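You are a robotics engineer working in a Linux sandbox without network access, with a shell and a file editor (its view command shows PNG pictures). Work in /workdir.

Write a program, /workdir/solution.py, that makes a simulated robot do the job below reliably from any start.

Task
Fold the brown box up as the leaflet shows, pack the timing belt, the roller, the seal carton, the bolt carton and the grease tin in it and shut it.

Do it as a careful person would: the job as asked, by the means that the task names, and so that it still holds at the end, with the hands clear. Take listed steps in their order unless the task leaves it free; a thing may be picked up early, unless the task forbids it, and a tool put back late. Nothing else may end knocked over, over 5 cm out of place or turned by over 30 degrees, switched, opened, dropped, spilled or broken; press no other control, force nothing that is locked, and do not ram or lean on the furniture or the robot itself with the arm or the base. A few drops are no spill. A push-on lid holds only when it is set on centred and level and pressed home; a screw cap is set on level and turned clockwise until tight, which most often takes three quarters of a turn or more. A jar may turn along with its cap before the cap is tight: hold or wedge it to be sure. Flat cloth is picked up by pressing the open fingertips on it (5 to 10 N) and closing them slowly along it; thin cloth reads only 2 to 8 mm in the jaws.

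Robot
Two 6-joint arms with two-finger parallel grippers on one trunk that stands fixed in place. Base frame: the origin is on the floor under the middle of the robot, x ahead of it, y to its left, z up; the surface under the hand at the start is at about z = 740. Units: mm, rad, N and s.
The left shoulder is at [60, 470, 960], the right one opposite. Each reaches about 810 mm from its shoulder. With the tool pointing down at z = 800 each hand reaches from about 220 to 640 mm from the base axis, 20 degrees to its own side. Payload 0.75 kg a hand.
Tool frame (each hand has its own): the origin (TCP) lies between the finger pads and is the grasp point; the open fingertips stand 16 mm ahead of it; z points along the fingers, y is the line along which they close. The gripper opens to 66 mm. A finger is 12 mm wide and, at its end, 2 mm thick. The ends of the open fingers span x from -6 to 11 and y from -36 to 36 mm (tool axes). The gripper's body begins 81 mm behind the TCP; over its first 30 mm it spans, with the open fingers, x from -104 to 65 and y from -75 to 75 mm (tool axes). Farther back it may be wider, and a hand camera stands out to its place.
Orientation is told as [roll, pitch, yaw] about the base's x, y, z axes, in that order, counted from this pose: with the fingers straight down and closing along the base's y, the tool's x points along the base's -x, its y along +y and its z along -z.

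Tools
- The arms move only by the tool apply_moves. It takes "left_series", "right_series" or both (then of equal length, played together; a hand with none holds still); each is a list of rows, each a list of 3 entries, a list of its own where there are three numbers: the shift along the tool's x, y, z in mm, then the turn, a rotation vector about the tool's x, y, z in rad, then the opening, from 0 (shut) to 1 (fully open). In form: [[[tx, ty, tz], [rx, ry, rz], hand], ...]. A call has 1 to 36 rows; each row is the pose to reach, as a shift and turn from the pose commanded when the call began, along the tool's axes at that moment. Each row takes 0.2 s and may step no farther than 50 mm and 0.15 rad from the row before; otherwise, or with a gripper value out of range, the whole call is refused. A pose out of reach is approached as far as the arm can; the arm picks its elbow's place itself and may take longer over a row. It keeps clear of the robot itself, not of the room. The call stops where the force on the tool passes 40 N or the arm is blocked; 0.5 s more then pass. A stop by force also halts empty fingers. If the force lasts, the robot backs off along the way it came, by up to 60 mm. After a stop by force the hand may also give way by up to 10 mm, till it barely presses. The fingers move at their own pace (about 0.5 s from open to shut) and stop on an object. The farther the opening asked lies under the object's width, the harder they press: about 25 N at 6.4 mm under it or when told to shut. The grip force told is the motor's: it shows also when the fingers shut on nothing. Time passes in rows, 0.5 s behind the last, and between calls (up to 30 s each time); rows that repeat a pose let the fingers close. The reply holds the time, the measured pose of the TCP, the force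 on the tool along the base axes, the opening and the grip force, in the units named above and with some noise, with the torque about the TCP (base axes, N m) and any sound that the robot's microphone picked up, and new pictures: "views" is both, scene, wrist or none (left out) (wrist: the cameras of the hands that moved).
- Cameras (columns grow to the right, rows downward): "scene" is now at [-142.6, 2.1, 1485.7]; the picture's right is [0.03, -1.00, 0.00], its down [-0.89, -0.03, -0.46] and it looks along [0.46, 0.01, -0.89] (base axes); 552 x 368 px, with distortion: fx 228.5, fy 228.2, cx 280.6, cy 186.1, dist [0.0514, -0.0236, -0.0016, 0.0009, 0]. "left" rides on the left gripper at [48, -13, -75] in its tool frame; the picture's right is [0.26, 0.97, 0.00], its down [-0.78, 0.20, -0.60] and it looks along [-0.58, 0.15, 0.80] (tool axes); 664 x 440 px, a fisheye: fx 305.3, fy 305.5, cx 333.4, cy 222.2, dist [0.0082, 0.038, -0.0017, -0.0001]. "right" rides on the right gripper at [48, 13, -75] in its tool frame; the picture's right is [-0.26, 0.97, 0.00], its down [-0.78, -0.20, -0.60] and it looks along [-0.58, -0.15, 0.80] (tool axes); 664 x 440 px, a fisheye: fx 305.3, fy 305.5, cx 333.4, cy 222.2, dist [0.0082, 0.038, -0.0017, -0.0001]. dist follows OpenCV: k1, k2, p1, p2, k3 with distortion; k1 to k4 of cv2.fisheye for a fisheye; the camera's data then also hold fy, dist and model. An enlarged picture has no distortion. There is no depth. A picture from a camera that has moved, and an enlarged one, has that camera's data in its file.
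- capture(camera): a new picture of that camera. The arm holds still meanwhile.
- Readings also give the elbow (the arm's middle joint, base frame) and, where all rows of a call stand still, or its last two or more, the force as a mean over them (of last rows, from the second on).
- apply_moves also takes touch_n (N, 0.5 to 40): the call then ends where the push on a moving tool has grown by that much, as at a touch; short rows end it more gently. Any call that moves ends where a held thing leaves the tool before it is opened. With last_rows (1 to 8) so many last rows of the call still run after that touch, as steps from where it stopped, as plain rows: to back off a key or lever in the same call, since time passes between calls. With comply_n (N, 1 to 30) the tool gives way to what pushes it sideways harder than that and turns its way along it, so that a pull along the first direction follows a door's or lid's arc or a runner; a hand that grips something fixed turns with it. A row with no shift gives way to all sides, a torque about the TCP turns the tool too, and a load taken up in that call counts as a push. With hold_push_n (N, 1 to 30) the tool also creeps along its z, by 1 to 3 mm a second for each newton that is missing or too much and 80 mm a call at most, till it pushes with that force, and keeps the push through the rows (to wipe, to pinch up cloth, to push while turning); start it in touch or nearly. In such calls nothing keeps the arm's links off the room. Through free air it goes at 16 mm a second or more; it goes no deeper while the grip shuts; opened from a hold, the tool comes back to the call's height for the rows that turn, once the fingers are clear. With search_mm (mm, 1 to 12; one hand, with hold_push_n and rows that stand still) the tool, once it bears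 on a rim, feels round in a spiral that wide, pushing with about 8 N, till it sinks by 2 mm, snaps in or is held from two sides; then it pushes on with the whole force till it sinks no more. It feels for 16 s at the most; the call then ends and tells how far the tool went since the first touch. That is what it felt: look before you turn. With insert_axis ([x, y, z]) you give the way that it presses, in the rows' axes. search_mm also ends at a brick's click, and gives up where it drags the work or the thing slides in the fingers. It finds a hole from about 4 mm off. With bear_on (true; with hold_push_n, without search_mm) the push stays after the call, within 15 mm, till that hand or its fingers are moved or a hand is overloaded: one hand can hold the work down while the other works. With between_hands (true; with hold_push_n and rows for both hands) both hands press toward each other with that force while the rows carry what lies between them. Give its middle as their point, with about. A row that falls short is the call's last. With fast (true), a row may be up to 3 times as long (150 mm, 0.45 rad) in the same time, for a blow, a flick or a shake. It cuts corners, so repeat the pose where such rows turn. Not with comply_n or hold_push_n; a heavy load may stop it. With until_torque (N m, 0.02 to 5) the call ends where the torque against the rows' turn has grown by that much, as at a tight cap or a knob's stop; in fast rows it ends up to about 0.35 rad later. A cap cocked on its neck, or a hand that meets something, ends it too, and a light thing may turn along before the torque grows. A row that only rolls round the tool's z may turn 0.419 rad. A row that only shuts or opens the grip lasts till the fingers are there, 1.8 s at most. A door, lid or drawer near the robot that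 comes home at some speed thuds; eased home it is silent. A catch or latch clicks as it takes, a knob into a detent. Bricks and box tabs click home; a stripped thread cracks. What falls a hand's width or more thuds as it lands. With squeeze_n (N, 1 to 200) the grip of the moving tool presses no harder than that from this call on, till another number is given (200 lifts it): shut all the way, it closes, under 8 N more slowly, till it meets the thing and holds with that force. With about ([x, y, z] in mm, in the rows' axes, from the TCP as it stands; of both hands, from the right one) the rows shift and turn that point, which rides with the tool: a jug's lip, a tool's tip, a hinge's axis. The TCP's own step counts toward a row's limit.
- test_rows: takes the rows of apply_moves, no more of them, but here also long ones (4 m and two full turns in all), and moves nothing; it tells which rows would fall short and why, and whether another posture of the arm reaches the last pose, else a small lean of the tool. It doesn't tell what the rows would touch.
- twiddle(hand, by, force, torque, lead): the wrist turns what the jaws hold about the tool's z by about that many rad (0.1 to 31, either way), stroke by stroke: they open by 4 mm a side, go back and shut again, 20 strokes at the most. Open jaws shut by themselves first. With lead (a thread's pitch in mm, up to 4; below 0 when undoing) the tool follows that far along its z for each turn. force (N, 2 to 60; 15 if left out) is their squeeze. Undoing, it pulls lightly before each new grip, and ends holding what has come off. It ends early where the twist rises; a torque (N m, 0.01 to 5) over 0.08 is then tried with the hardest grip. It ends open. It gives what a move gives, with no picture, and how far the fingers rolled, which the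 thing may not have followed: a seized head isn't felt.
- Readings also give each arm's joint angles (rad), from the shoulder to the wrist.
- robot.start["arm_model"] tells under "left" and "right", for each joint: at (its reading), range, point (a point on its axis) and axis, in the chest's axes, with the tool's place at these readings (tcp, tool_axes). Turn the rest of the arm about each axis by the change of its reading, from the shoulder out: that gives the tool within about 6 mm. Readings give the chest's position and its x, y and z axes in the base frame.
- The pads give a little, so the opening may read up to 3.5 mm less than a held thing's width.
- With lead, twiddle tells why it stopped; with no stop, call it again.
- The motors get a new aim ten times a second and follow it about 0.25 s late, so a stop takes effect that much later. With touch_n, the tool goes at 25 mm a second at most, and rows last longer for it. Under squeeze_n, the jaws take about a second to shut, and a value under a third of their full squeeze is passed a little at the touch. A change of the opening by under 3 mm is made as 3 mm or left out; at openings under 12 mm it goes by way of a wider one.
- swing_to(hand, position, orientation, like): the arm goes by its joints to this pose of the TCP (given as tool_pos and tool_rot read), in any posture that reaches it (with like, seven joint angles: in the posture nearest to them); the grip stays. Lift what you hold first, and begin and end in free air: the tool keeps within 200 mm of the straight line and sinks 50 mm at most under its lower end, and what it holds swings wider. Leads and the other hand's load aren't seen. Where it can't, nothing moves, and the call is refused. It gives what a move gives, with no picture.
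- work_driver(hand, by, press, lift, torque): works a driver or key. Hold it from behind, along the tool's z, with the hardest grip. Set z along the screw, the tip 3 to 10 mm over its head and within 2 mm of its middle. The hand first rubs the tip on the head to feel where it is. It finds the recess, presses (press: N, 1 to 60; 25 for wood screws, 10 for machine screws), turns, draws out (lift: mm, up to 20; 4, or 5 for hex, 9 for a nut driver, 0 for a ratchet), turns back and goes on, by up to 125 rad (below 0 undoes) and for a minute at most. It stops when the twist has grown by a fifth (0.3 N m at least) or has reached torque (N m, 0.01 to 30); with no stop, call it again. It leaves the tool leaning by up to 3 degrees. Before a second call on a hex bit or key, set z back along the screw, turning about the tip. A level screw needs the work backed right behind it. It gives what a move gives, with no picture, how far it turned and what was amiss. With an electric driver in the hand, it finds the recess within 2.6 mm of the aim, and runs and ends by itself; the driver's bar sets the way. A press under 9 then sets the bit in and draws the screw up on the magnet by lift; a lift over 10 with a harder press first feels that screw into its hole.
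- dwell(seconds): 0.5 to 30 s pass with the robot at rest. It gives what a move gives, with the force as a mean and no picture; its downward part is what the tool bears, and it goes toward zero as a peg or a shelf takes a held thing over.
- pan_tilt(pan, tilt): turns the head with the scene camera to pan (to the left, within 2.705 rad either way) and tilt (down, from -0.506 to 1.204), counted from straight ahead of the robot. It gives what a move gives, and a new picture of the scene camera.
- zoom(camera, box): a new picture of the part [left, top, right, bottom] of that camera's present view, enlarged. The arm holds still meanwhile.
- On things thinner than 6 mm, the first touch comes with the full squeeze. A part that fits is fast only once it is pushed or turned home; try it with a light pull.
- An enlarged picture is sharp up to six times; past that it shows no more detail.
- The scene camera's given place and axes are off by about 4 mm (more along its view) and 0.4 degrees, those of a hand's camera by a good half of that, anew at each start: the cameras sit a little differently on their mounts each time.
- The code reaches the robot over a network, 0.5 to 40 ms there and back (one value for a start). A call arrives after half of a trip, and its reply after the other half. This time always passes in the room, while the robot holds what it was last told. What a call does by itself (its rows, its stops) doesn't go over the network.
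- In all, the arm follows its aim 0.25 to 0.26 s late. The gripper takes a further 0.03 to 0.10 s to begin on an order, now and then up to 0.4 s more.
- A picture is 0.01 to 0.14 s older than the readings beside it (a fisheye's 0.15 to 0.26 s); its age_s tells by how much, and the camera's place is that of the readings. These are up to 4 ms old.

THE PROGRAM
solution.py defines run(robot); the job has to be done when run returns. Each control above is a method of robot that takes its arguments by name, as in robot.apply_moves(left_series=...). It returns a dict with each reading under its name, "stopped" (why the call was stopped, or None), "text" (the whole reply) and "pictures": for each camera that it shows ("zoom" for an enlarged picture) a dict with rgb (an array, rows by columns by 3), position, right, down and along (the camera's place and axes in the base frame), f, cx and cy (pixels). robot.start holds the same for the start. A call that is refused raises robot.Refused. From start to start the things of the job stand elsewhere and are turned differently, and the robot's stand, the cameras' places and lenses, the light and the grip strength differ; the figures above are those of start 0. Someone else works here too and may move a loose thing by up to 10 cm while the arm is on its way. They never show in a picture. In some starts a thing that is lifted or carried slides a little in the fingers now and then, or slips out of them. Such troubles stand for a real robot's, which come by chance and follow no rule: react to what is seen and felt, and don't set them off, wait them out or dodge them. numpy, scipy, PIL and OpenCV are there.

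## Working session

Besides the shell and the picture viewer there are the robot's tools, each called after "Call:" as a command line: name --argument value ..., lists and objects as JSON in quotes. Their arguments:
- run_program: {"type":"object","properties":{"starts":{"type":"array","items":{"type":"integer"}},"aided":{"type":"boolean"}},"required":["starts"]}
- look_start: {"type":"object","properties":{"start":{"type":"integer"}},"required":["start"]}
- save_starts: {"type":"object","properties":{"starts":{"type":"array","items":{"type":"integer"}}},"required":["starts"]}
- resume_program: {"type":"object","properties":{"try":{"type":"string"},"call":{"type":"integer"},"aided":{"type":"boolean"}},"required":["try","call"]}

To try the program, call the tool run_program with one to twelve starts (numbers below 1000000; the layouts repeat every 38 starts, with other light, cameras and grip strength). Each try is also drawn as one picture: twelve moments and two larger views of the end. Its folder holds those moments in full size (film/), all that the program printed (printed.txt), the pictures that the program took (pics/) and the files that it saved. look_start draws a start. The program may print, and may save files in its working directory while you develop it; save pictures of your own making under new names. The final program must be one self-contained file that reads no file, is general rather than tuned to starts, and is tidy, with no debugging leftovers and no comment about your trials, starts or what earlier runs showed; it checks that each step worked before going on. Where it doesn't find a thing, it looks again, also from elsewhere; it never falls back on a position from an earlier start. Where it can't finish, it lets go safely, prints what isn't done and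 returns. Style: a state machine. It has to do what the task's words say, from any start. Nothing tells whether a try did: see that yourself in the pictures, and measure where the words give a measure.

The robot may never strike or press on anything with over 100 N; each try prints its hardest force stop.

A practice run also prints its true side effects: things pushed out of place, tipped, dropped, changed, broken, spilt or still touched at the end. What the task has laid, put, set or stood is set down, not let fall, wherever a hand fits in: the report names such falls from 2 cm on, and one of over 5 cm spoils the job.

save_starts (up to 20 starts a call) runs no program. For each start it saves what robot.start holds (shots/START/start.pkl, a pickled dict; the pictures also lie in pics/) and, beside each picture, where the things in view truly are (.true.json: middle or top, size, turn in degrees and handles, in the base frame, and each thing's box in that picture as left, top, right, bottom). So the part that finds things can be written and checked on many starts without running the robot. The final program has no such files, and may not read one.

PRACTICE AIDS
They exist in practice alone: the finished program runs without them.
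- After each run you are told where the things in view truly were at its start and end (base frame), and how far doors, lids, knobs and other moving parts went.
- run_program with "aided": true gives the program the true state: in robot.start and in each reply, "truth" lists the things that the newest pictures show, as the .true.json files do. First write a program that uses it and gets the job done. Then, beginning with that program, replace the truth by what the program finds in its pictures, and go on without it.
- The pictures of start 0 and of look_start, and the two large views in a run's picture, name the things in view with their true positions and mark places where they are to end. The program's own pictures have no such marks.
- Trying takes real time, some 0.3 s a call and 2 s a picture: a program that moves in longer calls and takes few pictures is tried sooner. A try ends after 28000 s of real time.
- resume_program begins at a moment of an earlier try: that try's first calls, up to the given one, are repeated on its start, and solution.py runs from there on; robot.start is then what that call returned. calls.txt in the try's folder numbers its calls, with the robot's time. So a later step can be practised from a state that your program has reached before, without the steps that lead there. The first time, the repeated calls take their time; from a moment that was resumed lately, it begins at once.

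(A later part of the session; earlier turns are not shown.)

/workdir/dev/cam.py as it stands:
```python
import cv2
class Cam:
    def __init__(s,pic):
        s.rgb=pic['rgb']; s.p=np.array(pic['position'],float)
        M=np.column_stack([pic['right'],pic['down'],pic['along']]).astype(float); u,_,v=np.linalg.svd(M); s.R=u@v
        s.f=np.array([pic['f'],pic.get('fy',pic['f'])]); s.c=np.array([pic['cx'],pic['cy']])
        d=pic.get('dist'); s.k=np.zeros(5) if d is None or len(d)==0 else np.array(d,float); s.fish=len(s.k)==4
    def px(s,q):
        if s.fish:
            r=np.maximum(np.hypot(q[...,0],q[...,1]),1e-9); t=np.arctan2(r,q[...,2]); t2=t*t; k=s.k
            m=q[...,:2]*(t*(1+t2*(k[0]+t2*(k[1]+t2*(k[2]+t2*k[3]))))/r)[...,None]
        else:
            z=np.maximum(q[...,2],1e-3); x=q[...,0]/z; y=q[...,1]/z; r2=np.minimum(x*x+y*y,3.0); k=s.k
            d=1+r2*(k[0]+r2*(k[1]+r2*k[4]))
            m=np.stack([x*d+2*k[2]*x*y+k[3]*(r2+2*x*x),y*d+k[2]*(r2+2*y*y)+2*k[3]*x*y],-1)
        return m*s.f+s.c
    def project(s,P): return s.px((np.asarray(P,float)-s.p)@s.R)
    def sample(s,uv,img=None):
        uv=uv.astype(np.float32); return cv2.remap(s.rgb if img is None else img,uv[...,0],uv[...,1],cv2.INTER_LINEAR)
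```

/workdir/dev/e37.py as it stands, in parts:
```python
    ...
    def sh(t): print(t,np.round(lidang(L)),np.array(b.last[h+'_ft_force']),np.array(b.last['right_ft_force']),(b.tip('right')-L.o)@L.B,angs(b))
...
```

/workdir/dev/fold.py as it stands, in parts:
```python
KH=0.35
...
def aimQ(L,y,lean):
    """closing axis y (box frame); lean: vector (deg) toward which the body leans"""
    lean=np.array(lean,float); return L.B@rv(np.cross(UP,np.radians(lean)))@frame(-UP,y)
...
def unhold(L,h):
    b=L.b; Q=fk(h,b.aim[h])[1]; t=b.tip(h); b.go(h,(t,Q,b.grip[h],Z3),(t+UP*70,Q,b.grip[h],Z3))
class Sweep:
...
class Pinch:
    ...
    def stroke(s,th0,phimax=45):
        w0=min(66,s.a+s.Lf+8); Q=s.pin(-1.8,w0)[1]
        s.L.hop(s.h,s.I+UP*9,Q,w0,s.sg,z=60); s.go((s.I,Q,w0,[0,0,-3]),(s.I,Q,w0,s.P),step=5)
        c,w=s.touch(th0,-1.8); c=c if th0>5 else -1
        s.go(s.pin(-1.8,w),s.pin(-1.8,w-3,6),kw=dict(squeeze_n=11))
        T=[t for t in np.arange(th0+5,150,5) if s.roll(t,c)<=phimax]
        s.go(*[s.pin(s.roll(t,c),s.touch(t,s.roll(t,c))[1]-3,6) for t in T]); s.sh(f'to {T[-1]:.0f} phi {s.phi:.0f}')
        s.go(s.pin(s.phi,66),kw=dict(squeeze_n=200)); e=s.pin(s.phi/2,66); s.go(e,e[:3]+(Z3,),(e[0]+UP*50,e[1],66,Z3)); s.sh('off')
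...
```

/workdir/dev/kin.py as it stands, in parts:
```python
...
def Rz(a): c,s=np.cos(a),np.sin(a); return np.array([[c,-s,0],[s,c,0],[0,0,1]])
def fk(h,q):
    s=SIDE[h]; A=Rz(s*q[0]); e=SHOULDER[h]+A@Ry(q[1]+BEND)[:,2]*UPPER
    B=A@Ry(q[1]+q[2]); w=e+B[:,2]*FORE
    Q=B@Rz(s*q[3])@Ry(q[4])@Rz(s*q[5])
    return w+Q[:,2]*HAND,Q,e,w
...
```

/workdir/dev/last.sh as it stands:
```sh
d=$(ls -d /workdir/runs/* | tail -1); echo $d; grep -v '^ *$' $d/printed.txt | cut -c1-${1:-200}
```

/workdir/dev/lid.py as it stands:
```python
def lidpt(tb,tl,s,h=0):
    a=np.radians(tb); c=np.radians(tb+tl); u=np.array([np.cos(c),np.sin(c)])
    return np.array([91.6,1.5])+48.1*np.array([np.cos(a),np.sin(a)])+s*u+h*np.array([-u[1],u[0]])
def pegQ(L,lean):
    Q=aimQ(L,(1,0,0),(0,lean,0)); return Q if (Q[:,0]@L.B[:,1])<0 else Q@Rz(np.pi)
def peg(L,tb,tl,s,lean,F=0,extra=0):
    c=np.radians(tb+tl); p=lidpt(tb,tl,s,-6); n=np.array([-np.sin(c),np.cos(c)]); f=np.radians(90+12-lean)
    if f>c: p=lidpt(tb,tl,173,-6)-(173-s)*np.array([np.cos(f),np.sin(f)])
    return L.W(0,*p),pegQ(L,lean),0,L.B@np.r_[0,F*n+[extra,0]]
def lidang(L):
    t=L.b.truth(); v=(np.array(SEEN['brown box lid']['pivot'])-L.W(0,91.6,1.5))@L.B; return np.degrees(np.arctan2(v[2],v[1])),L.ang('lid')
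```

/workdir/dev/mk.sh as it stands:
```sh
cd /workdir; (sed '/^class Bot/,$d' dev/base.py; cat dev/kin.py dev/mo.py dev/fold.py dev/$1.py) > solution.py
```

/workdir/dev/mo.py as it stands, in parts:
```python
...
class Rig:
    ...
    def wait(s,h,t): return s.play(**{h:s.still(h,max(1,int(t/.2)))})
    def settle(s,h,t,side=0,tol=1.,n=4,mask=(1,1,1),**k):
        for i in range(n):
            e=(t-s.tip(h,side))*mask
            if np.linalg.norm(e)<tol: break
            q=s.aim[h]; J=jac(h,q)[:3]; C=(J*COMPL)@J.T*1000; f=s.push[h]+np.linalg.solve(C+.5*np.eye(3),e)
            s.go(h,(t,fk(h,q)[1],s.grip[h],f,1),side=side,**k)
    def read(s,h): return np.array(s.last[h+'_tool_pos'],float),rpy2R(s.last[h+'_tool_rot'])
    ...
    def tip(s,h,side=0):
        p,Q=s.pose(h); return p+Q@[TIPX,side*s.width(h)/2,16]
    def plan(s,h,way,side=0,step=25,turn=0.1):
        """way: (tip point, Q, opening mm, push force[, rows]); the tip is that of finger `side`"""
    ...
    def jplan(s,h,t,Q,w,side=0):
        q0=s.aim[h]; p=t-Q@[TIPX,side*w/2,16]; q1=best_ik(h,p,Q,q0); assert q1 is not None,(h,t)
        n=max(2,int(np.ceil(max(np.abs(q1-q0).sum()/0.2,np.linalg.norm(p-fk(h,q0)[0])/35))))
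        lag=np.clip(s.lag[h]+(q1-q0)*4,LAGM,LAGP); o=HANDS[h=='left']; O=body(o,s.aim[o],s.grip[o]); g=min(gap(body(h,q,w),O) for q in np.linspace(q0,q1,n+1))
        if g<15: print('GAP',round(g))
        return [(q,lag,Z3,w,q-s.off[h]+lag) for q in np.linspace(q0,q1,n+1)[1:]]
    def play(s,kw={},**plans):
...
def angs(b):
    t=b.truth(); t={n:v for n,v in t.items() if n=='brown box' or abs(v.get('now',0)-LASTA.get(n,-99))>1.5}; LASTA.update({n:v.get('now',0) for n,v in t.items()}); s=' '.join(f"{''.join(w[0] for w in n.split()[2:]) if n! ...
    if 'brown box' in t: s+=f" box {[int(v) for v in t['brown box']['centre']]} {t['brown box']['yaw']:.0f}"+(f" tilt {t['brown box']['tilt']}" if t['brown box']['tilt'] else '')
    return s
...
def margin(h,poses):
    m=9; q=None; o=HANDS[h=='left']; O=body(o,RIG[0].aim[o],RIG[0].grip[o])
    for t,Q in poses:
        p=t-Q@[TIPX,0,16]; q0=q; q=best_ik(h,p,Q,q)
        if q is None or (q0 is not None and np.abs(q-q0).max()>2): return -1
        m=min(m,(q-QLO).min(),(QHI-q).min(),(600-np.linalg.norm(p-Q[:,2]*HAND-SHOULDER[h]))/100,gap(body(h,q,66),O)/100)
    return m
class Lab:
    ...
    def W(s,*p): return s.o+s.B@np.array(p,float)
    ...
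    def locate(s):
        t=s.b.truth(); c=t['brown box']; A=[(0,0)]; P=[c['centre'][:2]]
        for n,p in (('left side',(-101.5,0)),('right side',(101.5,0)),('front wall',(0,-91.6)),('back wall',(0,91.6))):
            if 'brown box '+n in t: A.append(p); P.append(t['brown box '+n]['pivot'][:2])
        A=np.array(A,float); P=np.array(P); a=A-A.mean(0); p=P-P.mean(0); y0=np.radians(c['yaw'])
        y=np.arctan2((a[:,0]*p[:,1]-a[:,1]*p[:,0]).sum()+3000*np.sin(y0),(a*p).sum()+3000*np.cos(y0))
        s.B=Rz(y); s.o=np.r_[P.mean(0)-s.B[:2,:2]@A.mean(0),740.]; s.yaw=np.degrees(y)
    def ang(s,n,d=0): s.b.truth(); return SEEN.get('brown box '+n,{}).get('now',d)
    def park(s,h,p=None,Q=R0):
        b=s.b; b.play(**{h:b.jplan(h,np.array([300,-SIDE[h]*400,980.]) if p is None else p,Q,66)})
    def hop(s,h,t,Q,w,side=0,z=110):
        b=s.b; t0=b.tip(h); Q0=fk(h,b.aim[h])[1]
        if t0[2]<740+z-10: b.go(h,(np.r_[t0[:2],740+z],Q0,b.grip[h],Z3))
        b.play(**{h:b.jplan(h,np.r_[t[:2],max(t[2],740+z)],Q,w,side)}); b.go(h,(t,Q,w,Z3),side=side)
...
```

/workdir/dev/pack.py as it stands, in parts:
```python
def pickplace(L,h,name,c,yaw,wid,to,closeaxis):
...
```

```bash
cd /workdir; cat dev/e31.py; echo; for r in 057 058 059 060 061; do echo == $r; tail -n +$(grep -n '^def run' runs/${r}_start3/solution.py | cut -d: -f1) runs/${r}_start3/solution.py | cut -c1-230; grep -v '^ *$' runs/${r}_start3/printed.txt | cut -c1-150 | tail -12; head -1 runs/${r}_start3/calls.txt; tail -1 runs/${r}_start3/calls.txt; done | head -120
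```

```text
import cv2
exec(open('/workdir/dev/cam.py').read())
def zoomat(L,cam,P,half,name):
    r=L.b.r; pic=r.capture(camera=cam)['pictures'][cam]; c=Cam(pic); u,v=c.project(P); H,Wd=pic['rgb'].shape[:2]
    box=[int(max(0,u-half*1.5)),int(max(0,v-half)),int(min(Wd,u+half*1.5)),int(min(H,v+half))]; print(cam,u,v)
    z=r.zoom(camera=cam,box=box)['pictures']['zoom']['rgb']; cv2.imwrite(name+'.png',z[...,::-1]); cv2.imwrite(name+'_f.png',pic['rgb'][...,::-1])
def run(robot):
    L=Lab(robot); b=L.b; h='left'; L.park('right'); out=[]
    c0=Cam(robot.start['pictures']['scene'])
    P=np.array([330,170,1000.]); v=unit(P-c0.p)
    z=unit(np.cross(v,[0,1,0])); z*=-np.sign(z[2]); y=np.cross(v,z)
    for i,(yy,w) in enumerate(((y,66),(v,66),(-y,0),(-v,66))):
        Q=frame(z,yy)
        if best_ik(h,P+Q[:,2]*90,Q) is None: print('no',i); continue
        b.play(**{h:b.jplan(h,P+Q[:,2]*106,Q,w)}); p,Q=b.pose(h)
        u=c0.project(p-Q[:,2]*100); pic=robot.zoom(camera='scene',box=[int(u[0]-65),int(u[1]-65),int(u[0]+65),int(u[1]+65)])['pictures']['zoom']
        out.append((pic,p,Q))
    pickle.dump(out,open('g.pkl','wb')); print(' '*2000)

== 057
def run(robot):
    L=Lab(robot); b=L.b; W=L.W; L.locate()
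    hold(L,'right',(0,168),(0,-1,0),lean=36,w=20,sg=-1,P=24)
    for s,n in ((1,'right lid wing'),(-1,'left lid wing')):
        raise_flap(L,'left',n,(s*97,272),(-s,0,0),40,(0,4,0),152,k=.28); L.sh('right'); L.park('left',W(0,400,130),fk('left',b.aim['left'])[1]); L.park('left',W(0,400,130),aimQ(L,(1,0,0),(0,0,0)))
    print('clock',b.last['clock'])
    raise_flap(L,'left','lid flap',(0,312.7),(0,-1,0),40,(0,0,0),158,k=.3)
    print(' '*2000)
clock 594.4
pinch lid flap 0.09 1
to 55 phi 43 in [-1.6  0.4 -0.6] F [-1.1  0.5 21.8] w 36.2 0.2 flap=5 box [405, -129, 742] 1
off in [ 1.3 -0.8 49.4] F [-0.2  0.  -2.3] w 65.8 0.1  box [405, -129, 742] 1
pinch lid flap 0.09 1
to 55 phi 43 in [-0.9  7.5 -0.5] F [-5.1  7.5 24.4] w 38.5 7.0 flap=54 box [405, -129, 741] 1
off in [ 1.9 -0.7 48.8] F [ 0.8  0.4 -1.7] w 66.0 0.0 flap=25 box [405, -129, 742] 1
pinch lid flap 0.09 1
to 80 phi 42 in [-1.3  4.   0.2] F [-7.1  6.5 26.2] w 33.5 9.7 flap=78 box [405, -129, 742] 1
off in [ 1.9  0.4 50.1] F [ 1.   0.2 -3. ] w 66.0 0.1 flap=37 box [405, -129, 742] 1
held ang 159 r 30 bias [0.  7.  1.9] F [0.4 0.6 3.7] flap=158 box [405, -129, 742] 1
off ang 83 r 80 bias [0.  0.6 0.2] F [-0.  -0.6 -1.8] flap=92 box [405, -129, 742] 1
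1 2.3 s apply_moves
373 672.9 s apply_moves
== 058
def run(robot):
    L=Lab(robot); b=L.b; W=L.W; L.locate(); h='left'
    unhold(L,'right'); Q=aimQ(L,(0,1,0),(0,0,0))
    b.go('right',(W(0,100,130),fk('right',b.aim['right'])[1],20,Z3))
    L.hop('right',W(0,-88,22),Q,30); b.settle('right',W(0,-88,22)); b.go('right',(W(0,-88,22),Q,0,-10*UP,4)); L.locate(); L.sh('right')
    Q=pegQ(L,0); L.hop(h,W(-97,265,22),Q,24); b.settle(h,W(-97,265,22)); b.go(h,(W(-97,265,22),Q,0,Z3,2),kw=dict(squeeze_n=12)); b.wait(h,1); L.sh(h)
    for t in (30,60):
        b.go(h,*[(W(-97,*lidpt(u*.56,u*.44,125.3,20.5)),pegQ(L,-u*.3),0,UP*1) for u in np.linspace(t-30,t,5)[1:]]); L.sh(h,t)
    b.wait(h,1); u=24; b.go(h,*[(W(-97,*lidpt(u*.56,u*.44,125.3,20.5)),pegQ(L,-u*.3),0,Z3) for u in (50,40,30,24)]); t=b.tip(h); Q=pegQ(L,-7)
    b.go(h,(t,Q,24,Z3,2),(t+UP*60,Q,24,Z3),kw=dict(squeeze_n=200)); L.sh(h,'off'); print('clock',b.last['clock'])
    tb,tl=L.ang('back wall'),L.ang('lid'); t,Q,w,F=peg(L,tb,tl,150,50)
    L.hop(h,t+L.B@[0,35,-5],Q,0,z=150)
    def go(*S): b.go(h,*[peg(L,*e) for e in S],step=15); L.sh(h,S[-1])
    go((tb,tl,150,50),(22,16,150,50,1),(34,26,150,50,1)); go((44,32,150,50,1),(56,40,140,50,1)); go((62,34,100,50,2),(70,28,70,50,2),(76,24,50,50,3)); go((90,32,50,45,4))
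    print('clock',b.last['clock'])
    print(' '*2000)
    L.hop(h,t+L.B@[0,35,-5],Q,0,z=150)
    ~~~~~^^^^^^^^^^^^^^^^^^^^^^^^^^^^^
  File "solution.py", line 184, in hop
    b.play(**{h:b.jplan(h,np.r_[t[:2],max(t[2],740+z)],Q,w,side)}); b.go(h,(t,Q,w,Z3),side=side)
                                                                    ~~~~^^^^^^^^^^^^^^^^^^^^^^^^
  File "solution.py", line 147, in go
    def go(s,h,*way,kw={},**k): return s.play(kw,**{h:s.plan(h,way,**k)})
                                       ~~~~~~^^^^^^^^^^^^^^^^^^^^^^^^^^^^
  File "solution.py", line 144, in play
    s.keep(); assert not STRICT or 'held thing' in s.last['text'],angs(s); return False
                     ^^^^^^^^^^^^^^^^^^^^^^^^^^^^^^^^^^^^^^^^^^^^
AssertionError:  box [406, -130, 741] 1
1 2.3 s apply_moves
393 715.7 s apply_moves
== 059
def run(robot):
    L=Lab(robot); b=L.b; W=L.W; L.locate(); h='left'
    tb,tl=lidang(L); print(tb,tl); t,Q,w,F=peg(L,tb,tl,152,50)
    L.hop(h,t+L.B@[0,40,0],Q,0,z=150)
    def go(*S): b.go(h,*[peg(L,*e) for e in S],step=15); print(S[-1],np.round(lidang(L)),np.array(b.last[h+'_ft_force']),angs(b))
    go((tb,tl,152,50),(22,16,150,50,1),(34,26,150,50,1)); go((44,32,150,50,1),(56,40,140,50,1)); go((62,34,100,50,2),(70,28,70,50,2),(76,24,50,50,3)); go((90,32,50,45,4))
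    print('clock',b.last['clock'])
    print(' '*2000)
restored 1.0 /workdir/runs/058_start3/st.pkl
12.536768540133297 2.5
(34, 26, 150, 50, 1) [47. 13.] [ 0.6 -0.4 -2.4] bw=42 iw=92 lbe=85 llw=89 ls=89 l=13 flap=92 rbe=85 rlw=88 wt=88 box [407, -130, 744] 1 tilt 1
(56, 40, 140, 50, 1) [76. 14.] [-2.7  4.2  1.1] bw=74 lbe=88 rbe=88 box [407, -130, 744] 1 tilt 1
(76, 24, 50, 50, 3) [83. 12.] [-2.1  4.1  1.4] bw=82 box [407, -130, 743] 1 tilt 1
(90, 32, 50, 45, 4) [92. 28.] [-4.1  6.5  2.1] bw=91 lbe=90 l=28 rbe=90 box [407, -130, 743] 1 tilt 1
clock 723.7
1 2.3 s apply_moves
397 723.7 s apply_moves
== 060
def run(robot):
    L=Lab(robot); b=L.b; W=L.W; L.locate(); h='left'
    def go(*S): b.go(h,*[peg(L,*e) for e in S],step=15); print(S[-1],np.round(lidang(L)),np.array(b.last[h+'_ft_force']),angs(b))
    go((90,39,50,40,3))
    Q=fk('right',b.aim['right'])[1]; b.go('right',(W(0,-88,22),Q,22,Z3,2),(W(0,-90,65),Q,22,Z3,3),(W(0,-135,70),Q,22,Z3,3)); L.sh('right'); L.locate()
    Q=aimQ(L,(1,0,0),(0,-40,0)); L.park('right',W(0,-190,80),R0); L.hop('right',W(0,-100,15),Q,66,z=80); L.sh('right'); L.locate()
    go((90,50,55,40,3)); go((90,60,70,40,2)); go((90,70,90,40,2)); go((90,76,100,40,2)); go((90,82,110,40,2)); go((90,90,120,40,3)); go((90,92,120,40,8))
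    b.wait(h,2); print('clock',b.last['clock'])
    go((90,80,120,40,0)); go((90,60,120,40,0)); go((90,30,120,40,0))
    print(' '*2000)
    Q=aimQ(L,(1,0,0),(0,-40,0)); L.park('right',W(0,-190,80),R0); L.hop('right',W(0,-100,15),Q,66,z=80); L.sh('right'); L.locate()
                                                                  ~~~~~^^^^^^^^^^^^^^^^^^^^^^^^^^^^^^^^
  File "solution.py", line 184, in hop
    b.play(**{h:b.jplan(h,np.r_[t[:2],max(t[2],740+z)],Q,w,side)}); b.go(h,(t,Q,w,Z3),side=side)
                                                                    ~~~~^^^^^^^^^^^^^^^^^^^^^^^^
  File "solution.py", line 147, in go
    def go(s,h,*way,kw={},**k): return s.play(kw,**{h:s.plan(h,way,**k)})
                                       ~~~~~~^^^^^^^^^^^^^^^^^^^^^^^^^^^^
  File "solution.py", line 144, in play
    s.keep(); assert not STRICT or 'held thing' in s.last['text'],angs(s); return False
                     ^^^^^^^^^^^^^^^^^^^^^^^^^^^^^^^^^^^^^^^^^^^^
AssertionError: bw=60 iw=87 l=18 flap=92 wt=92 box [421, -204, 742] -1
1 2.3 s apply_moves
402 734.3 s apply_moves
== 061
def run(robot):
    L=Lab(robot); b=L.b; W=L.W; L.locate(); h='left'
    Q=fk('right',b.aim['right'])[1]; b.go('right',(W(0,-88,22),Q,26,Z3,2)); L.locate()
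    Q=aimQ(L,(1,0,0),(0,-35,0)); Q=Q if Q[2,0]<0 else Q@Rz(np.pi); t=W(101.5,-42,27)
    L.hop('right',t,Q,30,z=90); b.settle('right',t); b.go('right',(t,Q,0,b.push['right'],2),(t,Q,0,b.push['right']-10*UP,3)); L.locate(); L.sh('right')
    tb,tl=lidang(L); print(tb,tl); t,Q,w,F=peg(L,tb,tl,152,50)
    L.hop(h,t+L.B@[0,40,0],Q,0,z=150)
    def go(*S): b.go(h,*[peg(L,*e) for e in S],step=15); print(S[-1],np.round(lidang(L)),np.array(b.last[h+'_ft_force']),angs(b))
    go((tb,tl,152,50),(28,10,150,50,1),(47,13,150,50,1),(62,14,150,50,1))
    for T in (.4,3,10,30):
        go((76,14,140,50,1),(90,16,130,45,1))
        for i in range(int(T/7)+1): b.wait(h,T/(int(T/7)+1))
        go((70,10,140,50),(40,4,150,50)); b.wait(h,3); print('T',T,lidang(L))
    print('clock',b.last['clock'])
    print(' '*2000)
(40, 4, 150, 50) [40.  4.] [ 3.1 -2.1 -2.4] l=4 rbe=85 box [405, -130, 741] 0
T 0.4 (np.float64(39.53865862944794), 4.2)
(90, 16, 130, 45, 1) [91. 14.] [-2.8  5.1  0.7] l=14 rbe=90 box [405, -130, 741] 0
(40, 4, 150, 50) [40.  4.] [ 3.6 -1.6 -2.1] l=4 rbe=85 box [405, -130, 741] 0
T 3 (np.float64(39.53865862944794), 3.7)
(90, 16, 130, 45, 1) [91. 14.] [-2.9  4.6  0. ] l=14 rbe=90 box [405, -130, 741] 0
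(40, 4, 150, 50) [42.  4.] [ 3.  -1.5 -2.3] l=4 rbe=86 box [405, -130, 741] 0
```

```bash
cd /workdir; grep -n ' 594.4 ' runs/057_start3/calls.txt
cat > dev/e38.py <<'E'
exec(open('/workdir/dev/lid.py').read()); exec(open('/workdir/dev/pack.py').read())
def raise_flap(L,h,name,hinge,d,Lf,pitch,top,lean=0,a=10,k=KH):
    for i in range(3):
        L.locate(); th=L.ang(name)
        if th>22: break
        Pinch(L,h,name,hinge,d,Lf,pitch,a=a).stroke(th)
    L.locate(); Sweep(L,h,name,hinge,d,Lf,pitch,lean,k=k,deep=10).run(L.ang(name),top)
def run(robot):
    L=Lab(robot); b=L.b; W=L.W; L.locate(); h='left'
    raise_flap(L,'left','lid flap',(0,312.7),(0,-1,0),40,(0,0,0),96,k=.3)
    unhold(L,'right'); b.go('right',(W(0,100,130),fk('right',b.aim['right'])[1],20,Z3))
    Q=aimQ(L,(1,0,0),(0,-20,0)); Q=Q if Q[2,0]<0 else Q@Rz(np.pi); t=W(101.5,-42,27)
    L.hop('right',t+UP*35,Q,30,z=110); b.settle('right',t+UP*35); f=b.push['right']; b.go('right',(t,Q,30,f)); b.go('right',(t,Q,0,f,2),(t,Q,0,f-10*UP,3)); L.locate(); L.sh('right')
    Q=pegQ(L,0); L.hop(h,W(-97,265,22),Q,24); b.settle(h,W(-97,265,22)); b.go(h,(W(-97,265,22),Q,0,Z3,2),kw=dict(squeeze_n=12)); b.wait(h,1); L.sh(h)
    for t in (30,60):
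        b.go(h,*[(W(-97,*lidpt(u*.56,u*.44,125.3,20.5)),pegQ(L,-u*.3),0,UP*1) for u in np.linspace(t-30,t,5)[1:]]); L.sh(h,t); print(lidang(L))
    b.wait(h,1); u=24; b.go(h,*[(W(-97,*lidpt(u*.56,u*.44,125.3,20.5)),pegQ(L,-u*.3),0,Z3) for u in (50,40,30,24)]); t=b.tip(h); Q=pegQ(L,-7)
    b.go(h,(t,Q,24,Z3,2),(t+UP*60,Q,24,Z3),kw=dict(squeeze_n=200)); L.sh(h,'off')
    tb,tl=lidang(L); print(tb,tl); t,Q,w,F=peg(L,tb,tl,152,50)
    L.hop(h,t+L.B@[0,60,0],Q,0,z=150)
    def go(*S): b.go(h,*[peg(L,*e) for e in S],step=15); print(S[-1],np.round(lidang(L)),np.array(b.last[h+'_ft_force']),angs(b))
    go((tb,tl,152,50),(28,10,150,50,1),(47,13,150,50,1),(62,14,150,50,1),(76,14,140,50,1),(90,16,130,45,1)); go((70,10,140,50),(36,2,150,50))
    t=b.tip(h); b.go(h,(t+[0,120,0],Q,0,Z3)); L.park(h,np.array([450,400,950.]))
    h='right'; Q=fk(h,b.aim[h])[1]; t=b.tip(h); b.go(h,(t+np.array([360,-40,740])-L.o,Q,0,-3*UP),step=15); b.go(h,(b.tip(h),Q,0,Z3,3)); L.locate(); print(L.o,L.yaw)
    t=b.tip(h); b.go(h,(t,Q,30,Z3,3),(t-Q[:,2]*90,Q,30,Z3)); L.locate(); print(L.o,L.yaw); print('clock',b.last['clock'])
    pickplace(L,h,'timing belt',np.array([647,-276.]),-160,43,(-55,3),0)
    pickplace(L,h,'roller',np.array([495,-353.]),0,50,(58,-33),90); L.park(h)
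    h='left'
    pickplace(L,h,'seal carton',np.array([696,361.]),65,50,(0,36),90)
    pickplace(L,h,'bolt carton',np.array([570,406.]),-100,36,(0,-33),0)
    tb,tl=lidang(L); print(tb,tl); t,Q,w,F=peg(L,tb,tl,150,50)
    b.play(left=b.jplan(h,np.array([540,400,980.]),Q,0)); b.play(left=b.jplan(h,t+L.B@[0,90,30],Q,0)); b.go(h,(t+L.B@[0,40,0],Q,0,Z3))
    go((tb,tl,150,50),(47,10,150,50,1),(62,14,150,50,1),(76,14,140,50,1),(90,16,130,45,1)); go((90,35,120,42,1),(90,48,120,40,1)); go((90,58,120,40,1))
    go((90,72,120,30,2)); print('clock',b.last['clock'])
    print(' '*2000)
E
sh dev/mk.sh e38
```

```text
336:336 594.4 s apply_moves
```

Call:
resume_program --try "057_start3" --call 336 --aided true

```text
start 3: the program ran to its end; ended at 891 s after 174 calls; force stops 0; side effects: kit box lid is still touched; picture: runs/066_start3/film.png
truly, at the start (base frame, mm): brown box middle [471.0, -46.0, 741.0], turned -5.0 degrees; timing belt middle [647.0, -276.0, 753.0], turned -160.0 degrees; brown box inside top [471.0, -44.0, 743.0], turned -5.0 degrees; roller middle [495.0, -353.0, 753.0], turned -121.0 degrees; seal carton middle [696.0, 361.0, 751.0], turned 65.0 degrees; bolt carton middle [570.0, 406.0, 752.0], turned -100.0 degrees; grease tin middle [358.0, 323.0, 752.0], turned 149.0 degrees; brown box left front ear middle [336.0, -152.0, 741.0], turned to -0.0 degrees (shut 90.0, open 0.0); brown box left side middle [346.0, -35.0, 741.0], turned to 0.0 degrees (shut 90.0, open 0.0); brown box left back ear middle [355.0, 80.0, 741.0], turned to 0.0 degrees (shut 90.0, open 0.0); brown box left lid wing middle [375.0, 193.0, 741.0], turned to 0.0 degrees (shut 90.0, open 0.0); brown box front wall middle [461.0, -161.0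, 741.0], turned to -0.0 degrees (shut 90.0, open 0.0); brown box wall top middle [459.0, -188.0, 741.0], turned to -0.0 degrees (shut 90.0, open 0.0); brown box inner wall middle [456.0, -215.0, 741.0], turned to 0.0 degrees (shut 90.0, open 0.0); brown box back wall middle [480.0, 70.0, 741.0], turned to -0.0 degrees (shut 90.0, open 0.0); brown box lid middle [490.0, 180.0, 741.0], turned to 0.0 degrees (shut 90.0, open 0.0)
truly, at the end (base frame, mm): brown box middle [357.0, -44.0, 741.0], turned 0.0 degrees; timing belt middle [302.0, -36.0, 756.0], turned -90.0 degrees; brown box inside top [357.0, -42.0, 743.0], turned 0.0 degrees; roller middle [421.0, -75.0, 756.0], turned -119.0 degrees; seal carton middle [362.0, -5.0, 754.0], turned 91.0 degrees; bolt carton middle [363.0, -75.0, 755.0], turned 90.0 degrees; grease tin middle [357.0, 319.0, 752.0], turned 143.0 degrees; brown box lid middle [357.0, -34.0, 818.0], turned to 70.3 degrees (shut 90.0, open 0.0); brown box lid flap middle [357.0, -132.0, 835.0], turned to 53.9 degrees (shut 90.0, open 0.0); brown box wall top middle [357.0, -132.0, 790.0], turned to 88.2 degrees (shut 90.0, open 0.0); brown box right lid wing middle [455.0, -44.0, 801.0], turned to 87.9 degrees (shut 90.0, open 0.0); brown box inner wall middle [357.0, -128.0, 766.0], turned to 90.9 degrees (shut 90.0, open 0.0); brown box left lid wing middle [260.0, -44.0, 801.0], turned to 89.3 degrees (shut 90.0, open 0.0); brown box front wall middle [357.0, -136.0, 766.0], turned to 89.4 degrees (shut 90.0, open 0.0); brown box right side middle [459.0, -44.0, 766.0], turned to 89.5 degrees (shut 90.0, open 0.0); brown box back wall middle [357.0, 48.0, 766.0], turned to 90.5 degrees (shut 90.0, open 0.0)
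truly, parts that move: brown box left front ear turns from 90 (shut) to 0 (open) degrees: -0 at the start, -65.5 to 152.2 on the way, 89.6 at the end; brown box left side turns from 90 (shut) to 0 (open) degrees: 0 at the start, 0 to 156.9 on the way, 89.1 at the end; brown box left back ear turns from 90 (shut) to 0 (open) degrees: 0 at the start, -65.4 to 148.5 on the way, 90 at the end; brown box left lid wing turns from 90 (shut) to 0 (open) degrees: 0 at the start, 0 to 154.9 on the way, 89.3 at the end; brown box front wall turns from 90 (shut) to 0 (open) degrees: -0 at the start, -0.2 to 90.5 on the way, 89.4 at the end; brown box wall top turns from 90 (shut) to 0 (open) degrees: -0 at the start, -0 to 88.7 on the way, 88.2 at the end; brown box inner wall turns from 90 (shut) to 0 (open) degrees: 0 at the start, -0.1 to 117.7 on the way, 90.9 at the end; brown box back wall turns from 90 (shut) to 0 (open) degrees: -0 at the start, -0.2 to 90.5 on the way, 90.5 at the end
100.0, 'tilt': 0, 'foot_top_z': [835.0, 860.0]}
down [-0.   0.3 -0.4] [-3.8, 5.0, 2.4]
placed [  0.8 -32.9  15. ] 90.0 0  box [357, -44, 741] 0
31.766639879290818 2.5
(90, 16, 130, 45, 1) [93. 14.] [-2.1  3.7  0.7] bw=90 lbe=90 l=14 rbe=90 box [357, -44, 741] 0
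(90, 48, 120, 40, 1) [93. 44.] [-3.5  3.   1.7] l=44 box [357, -44, 741] 0
(90, 58, 120, 40, 1) [93. 55.] [-2.   2.9  2.2] l=55 box [357, -44, 741] 0
(90, 72, 120, 30, 2) [93. 70.] [-2.7  4.   1.7] l=70 box [357, -44, 741] 0
clock 890.8
```

```bash
cd /workdir; sh dev/last.sh 170 | grep -v '^lifted\|^grip\|^down'
```

```text
/workdir/runs/066_start3
restored 1.0 /workdir/runs/057_start3/st.pkl
pinch lid flap 0.09 1
to 55 phi 43 in [-1.1  6.2  0.4] F [-5.9  8.1 25.7] w 39.0 8.6 bw=-0 lbe=84 llw=89 ls=89 l=0 flap=51 rbe=83 rlw=88 rs=89 box [405, -129, 742] 1
off in [ 1.9  0.4 49.2] F [ 0.2 -0.1 -1.5] w 66.0 0.1 flap=22 box [405, -129, 742] 1
pinch lid flap 0.09 1
to 77 phi 42 in [-1.9  4.4  0.2] F [-6.6  7.4 27.4] w 34.7 10.5 flap=75 box [405, -129, 742] 1
off in [ 2.1  0.3 50. ] F [ 1.4 -1.8 -2.2] w 66.0 0.0 flap=35 box [405, -129, 742] 1
held ang 97 r 31 bias [-0.   7.1 -2.2] F [2.5 0.9 1.5] flap=95 box [405, -129, 742] 1
off ang 65 r 83 bias [-0.   0.6 -0.2] F [ 0.2 -0.5 -2.5] flap=54 box [405, -129, 742] 1
 r + [102.4 -42.8  26.3] - [104.4 -42.8  26.3] F [-0.4 -0.4 14.1] w 2.0 22.9 fw=89 iw=91 rfe=90 wt=88 box [403, -128, 742] 1
 l + [-98.3 265.2  20.9] - [-96.  265.2  20.9] F [0.  1.1 0.2] w 2.3 11.8  box [403, -128, 742] 1
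30 l + [-97.7 239.1  95.5] - [-95.4 239.1  95.5] F [-4.1  6.1  0.5] w 2.3 12.5 l=12 rs=91 box [402, -130, 746] 1 tilt 3
(np.float64(19.857258818648397), 11.8)
60 l + [-98.7 177.9 148.8] - [-96.3 177.9 148.8] F [-3.9  7.4  1.1] w 2.4 12.4 l=14 rbe=86 box [403, -130, 743] 1 tilt 1
(np.float64(43.13462174455144), 14.0)
off l + [-109.6  242.4  142.9] - [-85.4 242.5 142.9] F [-0.2 -0.8 -2.8] w 24.2 0.1 l=2 rbe=84 box [403, -129, 741] 1
11.504907912064143 1.9
(90, 16, 130, 45, 1) [92. 14.] [-4.1  7.5  2.1] l=14 box [403, -130, 741] 1
(36, 2, 150, 50) [36.  3.] [ 0.  -0.3  0.6] l=3 box [403, -130, 741] 1
[361.6 -42.2 740. ] 1.052492228409266
[361.6 -42.1 740. ] 1.0528744210034333
clock 716.9
timing belt margin 0.21 lean -20
placed [-59.5   7.2  16. ] -90.0 0 bw=30 lfe=90 box [357, -44, 741] 0
roller margin 0.25 lean 0
placed [ 58.8 -34.   16. ] -119.0 0  box [357, -44, 741] 0
seal carton margin 0.19 lean 30
placed [ 1.1 37.1 14. ] 91.0 0  box [357, -44, 741] 0
bolt carton margin 0.19368692570163296 lean 20
placed [  0.8 -32.9  15. ] 90.0 0  box [357, -44, 741] 0
31.766639879290818 2.5
(90, 16, 130, 45, 1) [93. 14.] [-2.1  3.7  0.7] bw=90 lbe=90 l=14 rbe=90 box [357, -44, 741] 0
(90, 48, 120, 40, 1) [93. 44.] [-3.5  3.   1.7] l=44 box [357, -44, 741] 0
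(90, 58, 120, 40, 1) [93. 55.] [-2.   2.9  2.2] l=55 box [357, -44, 741] 0
(90, 72, 120, 30, 2) [93. 70.] [-2.7  4.   1.7] l=70 box [357, -44, 741] 0
clock 890.8
```

```bash
cd /workdir; tail -1 runs/066_start3/calls.txt
cat > dev/e39.py <<'E'
exec(open('/workdir/dev/lid.py').read())
def run(robot):
    L=Lab(robot); b=L.b; W=L.W; L.locate(); h='left'
    def sh(t): print(t,np.round(lidang(L)),np.array(b.last[h+'_ft_force']),np.array(b.last['right_ft_force']),(b.tip('right')-L.o)@L.B,angs(b))
    def go(*S): b.go(h,*[peg(L,*e) for e in S],step=15); sh(S[-1])
    Q=aimQ(L,(1,0,0),(0,-50,0)); Q=Q if Q[2,0]<0 else Q@Rz(np.pi)
    def fl(tl,ph,r=32,off=4,F=0):
        a=np.radians(90+tl+ph); u=np.array([np.cos(a),np.sin(a)]); n=np.array([u[1],-u[0]]); return W(0,*(lidpt(90,tl,173)+r*u+off*n)),Q,0,f+L.B@np.r_[0,-F*n]
    f=Z3; t=fl(70,54,off=16)[0]
    b.play(right=b.jplan('right',t-Q[:,2]*50,Q,0)); b.go('right',(t,Q,0,Z3)); b.settle('right',t); f=b.push['right']; sh('near')
    for ph in (60,75,90,102): b.go('right',fl(70,ph,F=2),step=4); sh(ph)
    b.play(left=b.plan(h,[peg(L,90,80,120,30,2)+(5,)]),right=b.plan('right',[fl(80,98,r=18,F=3)+(5,)])); sh('in')
    b.go('right',(W(0,-120,90),Q,0,Z3)); sh('away')
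    go((90,85,130,30,2)); go((90,90,140,30,3)); go((90,91,150,30,6))
    b.wait(h,2); print('clock',b.last['clock'])
    t=b.tip(h); Q=pegQ(L,30)
    for z in (10,30,60,100): b.go(h,(t+UP*z,Q,0,Z3)); b.wait(h,1); sh(z)
    for k in range(3): b.wait(h,7); sh(k)
    print(' '*2000)
E
sh dev/mk.sh e39
```

```text
510 890.8 s apply_moves
```

Call:
resume_program --try "066_start3" --call 510 --aided true

```text
start 3: the program ran to its end; ended at 942 s after 24 calls; force stops 0; side effects: kit box flap is still touched; picture: runs/067_start3/film.png
truly, at the start (base frame, mm): brown box middle [471.0, -46.0, 741.0], turned -5.0 degrees; timing belt middle [647.0, -276.0, 753.0], turned -160.0 degrees; brown box inside top [471.0, -44.0, 743.0], turned -5.0 degrees; roller middle [495.0, -353.0, 753.0], turned -121.0 degrees; seal carton middle [696.0, 361.0, 751.0], turned 65.0 degrees; bolt carton middle [570.0, 406.0, 752.0], turned -100.0 degrees; grease tin middle [358.0, 323.0, 752.0], turned 149.0 degrees; brown box left front ear middle [336.0, -152.0, 741.0], turned to -0.0 degrees (shut 90.0, open 0.0); brown box left side middle [346.0, -35.0, 741.0], turned to 0.0 degrees (shut 90.0, open 0.0); brown box left back ear middle [355.0, 80.0, 741.0], turned to 0.0 degrees (shut 90.0, open 0.0); brown box left lid wing middle [375.0, 193.0, 741.0], turned to 0.0 degrees (shut 90.0, open 0.0); brown box front wall middle [461.0, -161.0, 741.0], turned to -0.0 degrees (shut 90.0, open 0.0); brown box wall top middle [459.0, -188.0, 741.0], turned to -0.0 degrees (shut 90.0, open 0.0); brown box inner wall middle [456.0, -215.0, 741.0], turned to 0.0 degrees (shut 90.0, open 0.0); brown box back wall middle [480.0, 70.0, 741.0], turned to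 -0.0 degrees (shut 90.0, open 0.0); brown box lid middle [490.0, 180.0, 741.0], turned to 0.0 degrees (shut 90.0, open 0.0)
truly, at the end (base frame, mm): brown box middle [365.0, -53.0, 741.0], turned 0.0 degrees; timing belt middle [309.0, -45.0, 756.0], turned -90.0 degrees; brown box inside top [365.0, -51.0, 743.0], turned 0.0 degrees; roller middle [428.0, -86.0, 756.0], turned -119.0 degrees; seal carton middle [370.0, -14.0, 754.0], turned 91.0 degrees; bolt carton middle [371.0, -85.0, 755.0], turned 90.0 degrees; grease tin middle [357.0, 319.0, 752.0], turned 143.0 degrees; brown box lid flap middle [364.0, -142.0, 837.0], turned to 25.8 degrees (shut 90.0, open 0.0); brown box wall top middle [364.0, -141.0, 790.0], turned to 87.8 degrees (shut 90.0, open 0.0); brown box front wall middle [364.0, -144.0, 766.0], turned to 89.4 degrees (shut 90.0, open 0.0); brown box inner wall middle [364.0, -137.0, 766.0], turned to 91.3 degrees (shut 90.0, open 0.0); brown box lid middle [365.0, -40.0, 815.0], turned to 77.3 degrees (shut 90.0, open 0.0); brown box right lid wing middle [463.0, -49.0, 798.0], turned to 87.9 degrees (shut 90.0, open 0.0); brown box left lid wing middle [267.0, -48.0, 798.0], turned to 88.7 degrees (shut 90.0, open 0.0); brown box left side middle [263.0, -52.0, 766.0], turned to 89.1 degrees (shut 90.0, open 0.0); brown box right side middle [467.0, -53.0, 766.0], turned to 89.5 degrees (shut 90.0, open 0.0)
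truly, parts that move: brown box left front ear turns from 90 (shut) to 0 (open) degrees: -0 at the start, -0 to -0 on the way, -0 at the end; brown box left side turns from 90 (shut) to 0 (open) degrees: 0 at the start, 0 to 89.1 on the way, 89.1 at the end; brown box left back ear turns from 90 (shut) to 0 (open) degrees: 0 at the start, 0 to 90 on the way, 90 at the end; brown box left lid wing turns from 90 (shut) to 0 (open) degrees: 0 at the start, 0 to 90.1 on the way, 88.7 at the end; brown box front wall turns from 90 (shut) to 0 (open) degrees: -0 at the start, -0 to 89.4 on the way, 89.4 at the end; brown box wall top turns from 90 (shut) to 0 (open) degrees: -0 at the start, -0 to 88.3 on the way, 87.8 at the end; brown box inner wall turns from 90 (shut) to 0 (open) degrees: 0 at the start, 0 to 91.3 on the way, 91.3 at the end; brown box back wall turns from 90 (shut) to 0 (open) degrees: -0 at the start, -0.1 to 90.6 on the way, 85.6 at the end
ox [365, -53, 741] 0
60 [96. 78.] [ 1.1 -1.1 -2.4] [ 1.3  1.3 -1.6] [   0.7 -119.3   93.5] bw=86 l=78 flap=26 box [365, -53, 741] 0
100 [96. 78.] [ 1.1 -1.2 -2. ] [ 1.7  1.2 -1.1] [   0.5 -119.3   93.7]  box [365, -53, 741] 0
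0 [96. 78.] [ 1.7 -2.  -1.8] [ 1.1  0.3 -1.1] [   0.1 -119.4   94.2]  box [365, -53, 741] 0
1 [96. 78.] [ 1.5 -1.8 -0.9] [ 0.7 -0.7 -1.3] [   0.1 -119.3   94.7]  box [365, -53, 741] 0
2 [96. 77.] [ 0.4 -1.5 -1.3] [0.1 0.3 0.1] [   0.2 -119.5   95.1]  box [365, -53, 741] 0
```

```bash
cd /workdir; sh dev/last.sh 170
```

```text
/workdir/runs/067_start3
restored 2.0 /workdir/runs/066_start3/st.pkl
near [91. 71.] [-2.2  2.4  1.8] [-2.  -0.8  1.5] [   0.4 -106.   103.9] bw=90 iw=91 llw=89 ls=89 l=71 flap=54 rlw=88 rs=90 wt=88 box [357, -44, 741] 0
60 [91. 71.] [-1.7  3.   1.3] [-2.3 -1.4  1.5] [ -1.2 -96.7  90.8] flap=56 box [357, -44, 741] 0
75 [86. 76.] [-1.3  2.3  0.5] [-3.4 -2.8  0.9] [ -1.1 -91.9  84.7] bw=87 l=76 flap=62 box [357, -44, 741] 0
90 [82. 77.] [-1.9  2.5 -0.1] [-4.  -4.3  1.9] [  0.3 -85.9  79.5] l=77 flap=72 box [358, -42, 741] 0
102 [77. 78.] [0.  2.7 0.7] [-3.1 -5.7  1.9] [  1.3 -79.8  77.7] flap=75 box [359, -36, 741] 0
in [77. 84.] [-1.8  4.2  3. ] [ 0.9 -2.2  0.7] [  1.5 -82.2  63.5] l=84 flap=64 box [359, -36, 741] 0
away [77. 84.] [-1.1  2.   1.8] [ 2.9  1.6 -2.4] [   2.3 -118.7   92.7] flap=55 box [359, -36, 741] 0
(90, 85, 130, 30, 2) [80. 85.] [-2.2  5.2  3. ] [ 3.3  1.9 -2.6] [   1.6 -118.7   92.7] bw=90 flap=45 box [359, -36, 741] 0
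(90, 90, 140, 30, 3) [92. 87.] [-4.7  8.8  9.9] [ 3.4  2.  -2.6] [   1.5 -118.7   92.8] l=87 flap=24 box [362, -45, 741] 0
(90, 91, 150, 30, 6) [100.  88.] [-4.7 10.  14.2] [ 2.3  1.8 -2. ] [   1.4 -118.7   92.8] flap=4 box [365, -52, 741] 0
clock 910.1
10 [100.  87.] [ 1.2 -3.  -1.5] [ 1.9  1.6 -1.5] [   1.  -119.2   93.1] flap=21 box [365, -53, 741] 0
30 [98. 80.] [-0.2 -0.6 -2.1] [ 1.5  0.7 -2.5] [   0.8 -119.3   93.3] bw=88 l=80 box [365, -53, 741] 0
60 [96. 78.] [ 1.1 -1.1 -2.4] [ 1.3  1.3 -1.6] [   0.7 -119.3   93.5] bw=86 l=78 flap=26 box [365, -53, 741] 0
100 [96. 78.] [ 1.1 -1.2 -2. ] [ 1.7  1.2 -1.1] [   0.5 -119.3   93.7]  box [365, -53, 741] 0
0 [96. 78.] [ 1.7 -2.  -1.8] [ 1.1  0.3 -1.1] [   0.1 -119.4   94.2]  box [365, -53, 741] 0
1 [96. 78.] [ 1.5 -1.8 -0.9] [ 0.7 -0.7 -1.3] [   0.1 -119.3   94.7]  box [365, -53, 741] 0
2 [96. 77.] [ 0.4 -1.5 -1.3] [0.1 0.3 0.1] [   0.2 -119.5   95.1]  box [365, -53, 741] 0
```

```bash
cd /workdir; cat > dev/e40.py <<'E'
exec(open('/workdir/dev/lid.py').read())
def run(robot):
    L=Lab(robot); b=L.b; W=L.W; L.locate(); h='left'; g='right'
    def sh(t): print(t,np.round(lidang(L)),np.array(b.last[h+'_ft_force']),np.array(b.last['right_ft_force']),'A',(b.tip(g,-sg)-L.o)@L.B,'B',(b.tip(g,sg)-L.o)@L.B,angs(b))
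    sg=1
    def strad(tl,ph,r=28,back=32,F=0,off=0):
        a=np.radians(90+tl+ph); u=np.array([np.cos(a),np.sin(a)]); n=np.array([u[1],-u[0]])
        A=lidpt(90,tl,173)+r*u+(2+off)*n; B=lidpt(90,tl,173-back,-2.5); v=B-A; lean=np.degrees(np.arctan2(v[1],v[0]))
        return W(0,*B),aimQ(L,(0,sg,0),(0,-lean,0)),np.linalg.norm(v),f+L.B@[0,F,-1]
    f=Z3; t,Q,w,F=strad(70,50,off=4); print(w,margin(g,[(t,Q)]))
    b.play(right=b.jplan(g,t+UP*50,Q,w,sg)); b.go(g,(t+UP*8,Q,w,Z3),side=sg); b.settle(g,t+UP*8,sg); f=b.push[g]; sh('near')
    b.go(g,strad(73,50,off=4),side=sg,step=5); sh('on')
    t=b.tip(h); Q=pegQ(L,30); b.go(h,(t+UP*20,Q,0,Z3),(W(0,108,85),Q,0,Z3),(W(0,104,38),Q,0,Z3)); b.settle(h,W(0,104,38)); b.go(h,(W(0,97.5,38),Q,0,b.push[h]+[0,-1,0],3)); sh('backstop')
    for ph in (60,75,90,104):
        b.play(right=b.plan(g,[strad(73,ph,F=3)],side=sg,step=5,turn=.04),left=b.plan(h,[(W(0,97.5,38),Q,0,L.B@[0,-3.5,0],2)])); sh(ph)
    b.go(g,strad(77,104,F=3,r=26),side=sg,step=4); sh('in')
    b.go(g,strad(80,102,F=3,r=20),side=sg,step=4); sh('in')
    t,Q,w,F=strad(80,102,r=20); b.go(g,(t,Q,66,F,3),side=sg); sh('open')
    for tl,P in ((84,1),(88,2),(90,4),(90,8)):
        b.go(g,(W(0,*lidpt(90,tl,150,-2.5)),aimQ(L,(0,sg,0),(0,-10,0)),66,f-P*UP),side=sg,step=4); sh(tl)
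    t=b.tip(g,sg); b.go(g,(t+UP*60,fk(g,b.aim[g])[1],66,Z3),side=sg); sh('right off')
    t=b.tip(h); b.go(h,(t+[0,30,10],pegQ(L,30),0,Z3),step=5); sh('left off')
    for k in range(3): b.wait(h,7); sh(k)
    print(' '*2000)
E
sh dev/mk.sh e40
```

```text
(no output)
```

Call:
resume_program --try "066_start3" --call 510 --aided true

```text
start 3: the program ran to its end; ended at 944 s after 29 calls; force stops 0; side effects: kit box lid is still touched; picture: runs/068_start3/film.png
truly, at the start (base frame, mm): brown box middle [471.0, -46.0, 741.0], turned -5.0 degrees; timing belt middle [647.0, -276.0, 753.0], turned -160.0 degrees; brown box inside top [471.0, -44.0, 743.0], turned -5.0 degrees; roller middle [495.0, -353.0, 753.0], turned -121.0 degrees; seal carton middle [696.0, 361.0, 751.0], turned 65.0 degrees; bolt carton middle [570.0, 406.0, 752.0], turned -100.0 degrees; grease tin middle [358.0, 323.0, 752.0], turned 149.0 degrees; brown box left front ear middle [336.0, -152.0, 741.0], turned to -0.0 degrees (shut 90.0, open 0.0); brown box left side middle [346.0, -35.0, 741.0], turned to 0.0 degrees (shut 90.0, open 0.0); brown box left back ear middle [355.0, 80.0, 741.0], turned to 0.0 degrees (shut 90.0, open 0.0); brown box left lid wing middle [375.0, 193.0, 741.0], turned to 0.0 degrees (shut 90.0, open 0.0); brown box front wall middle [461.0, -161.0, 741.0], turned to -0.0 degrees (shut 90.0, open 0.0); brown box wall top middle [459.0, -188.0, 741.0], turned to -0.0 degrees (shut 90.0, open 0.0); brown box inner wall middle [456.0, -215.0, 741.0], turned to 0.0 degrees (shut 90.0, open 0.0); brown box back wall middle [480.0, 70.0, 741.0], turned to -0.0 degrees (shut 90.0, open 0.0); brown box lid middle [490.0, 180.0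, 741.0], turned to 0.0 degrees (shut 90.0, open 0.0)
truly, at the end (base frame, mm): brown box middle [356.0, -49.0, 741.0], turned 0.0 degrees; timing belt middle [301.0, -41.0, 756.0], turned -90.0 degrees; grease tin middle [357.0, 319.0, 752.0], turned 143.0 degrees; brown box lid flap middle [356.0, -122.0, 866.0], turned to 53.7 degrees (shut 90.0, open 0.0); brown box back wall middle [356.0, 45.0, 766.0], turned to 84.8 degrees (shut 90.0, open 0.0); brown box wall top middle [356.0, -138.0, 790.0], turned to 88.1 degrees (shut 90.0, open 0.0); brown box lid middle [356.0, -29.0, 832.0], turned to 65.9 degrees (shut 90.0, open 0.0); brown box inner wall middle [356.0, -134.0, 766.0], turned to 91.1 degrees (shut 90.0, open 0.0); brown box left lid wing middle [259.0, -41.0, 817.0], turned to 89.3 degrees (shut 90.0, open 0.0); brown box right lid wing middle [454.0, -41.0, 817.0], turned to 87.9 degrees (shut 90.0, open 0.0); brown box left side middle [254.0, -49.0, 766.0], turned to 89.1 degrees (shut 90.0, open 0.0); brown box right side middle [458.0, -49.0, 766.0], turned to 89.5 degrees (shut 90.0, open 0.0); box leaflet middle [766.0, 25.0, 873.0], turned -87.0 degrees
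truly, parts that move: brown box left front ear turns from 90 (shut) to 0 (open) degrees: -0 at the start, -0 to -0 on the way, -0 at the end; brown box left side turns from 90 (shut) to 0 (open) degrees: 0 at the start, 0 to 89.1 on the way, 89.1 at the end; brown box left back ear turns from 90 (shut) to 0 (open) degrees: 0 at the start, 0 to 90 on the way, 89.2 at the end; brown box left lid wing turns from 90 (shut) to 0 (open) degrees: 0 at the start, 0 to 89.3 on the way, 89.3 at the end; brown box front wall turns from 90 (shut) to 0 (open) degrees: -0 at the start, -0 to 89.6 on the way, 89.4 at the end; brown box wall top turns from 90 (shut) to 0 (open) degrees: -0 at the start, -0 to 88.2 on the way, 88.1 at the end; brown box inner wall turns from 90 (shut) to 0 (open) degrees: 0 at the start, 0 to 91.1 on the way, 91.1 at the end; brown box back wall turns from 90 (shut) to 0 (open) degrees: -0 at the start, -0 to 90.5 on the way, 84.8 at the end
56, -49, 741] 0
left off [93. 66.] [ 2.6 -1.9 -1.7] [ 1.1  0.3 -2.6] A [  -8.8 -111.   108.7] B [ -9.  -46.3 120.5] bw=87 l=66 box [356, -49, 741] 0
0 [92. 66.] [ 2.2 -2.5 -1.3] [ 0.8  0.5 -0.9] A [  -7.8 -110.   110.7] B [ -8.1 -45.3 122.7]  box [356, -49, 741] 0
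1 [91. 66.] [ 1.3 -1.5 -1.8] [ 1.2  2.2 -1. ] A [  -7.6 -109.5  112.5] B [ -7.9 -44.8 124.6] bw=85 box [356, -49, 741] 0
2 [91. 66.] [ 1.  -1.5 -0.8] [1.  1.1 0.1] A [  -7.4 -108.8  113.4] B [ -7.9 -44.2 125.7]  box [356, -49, 741] 0
```

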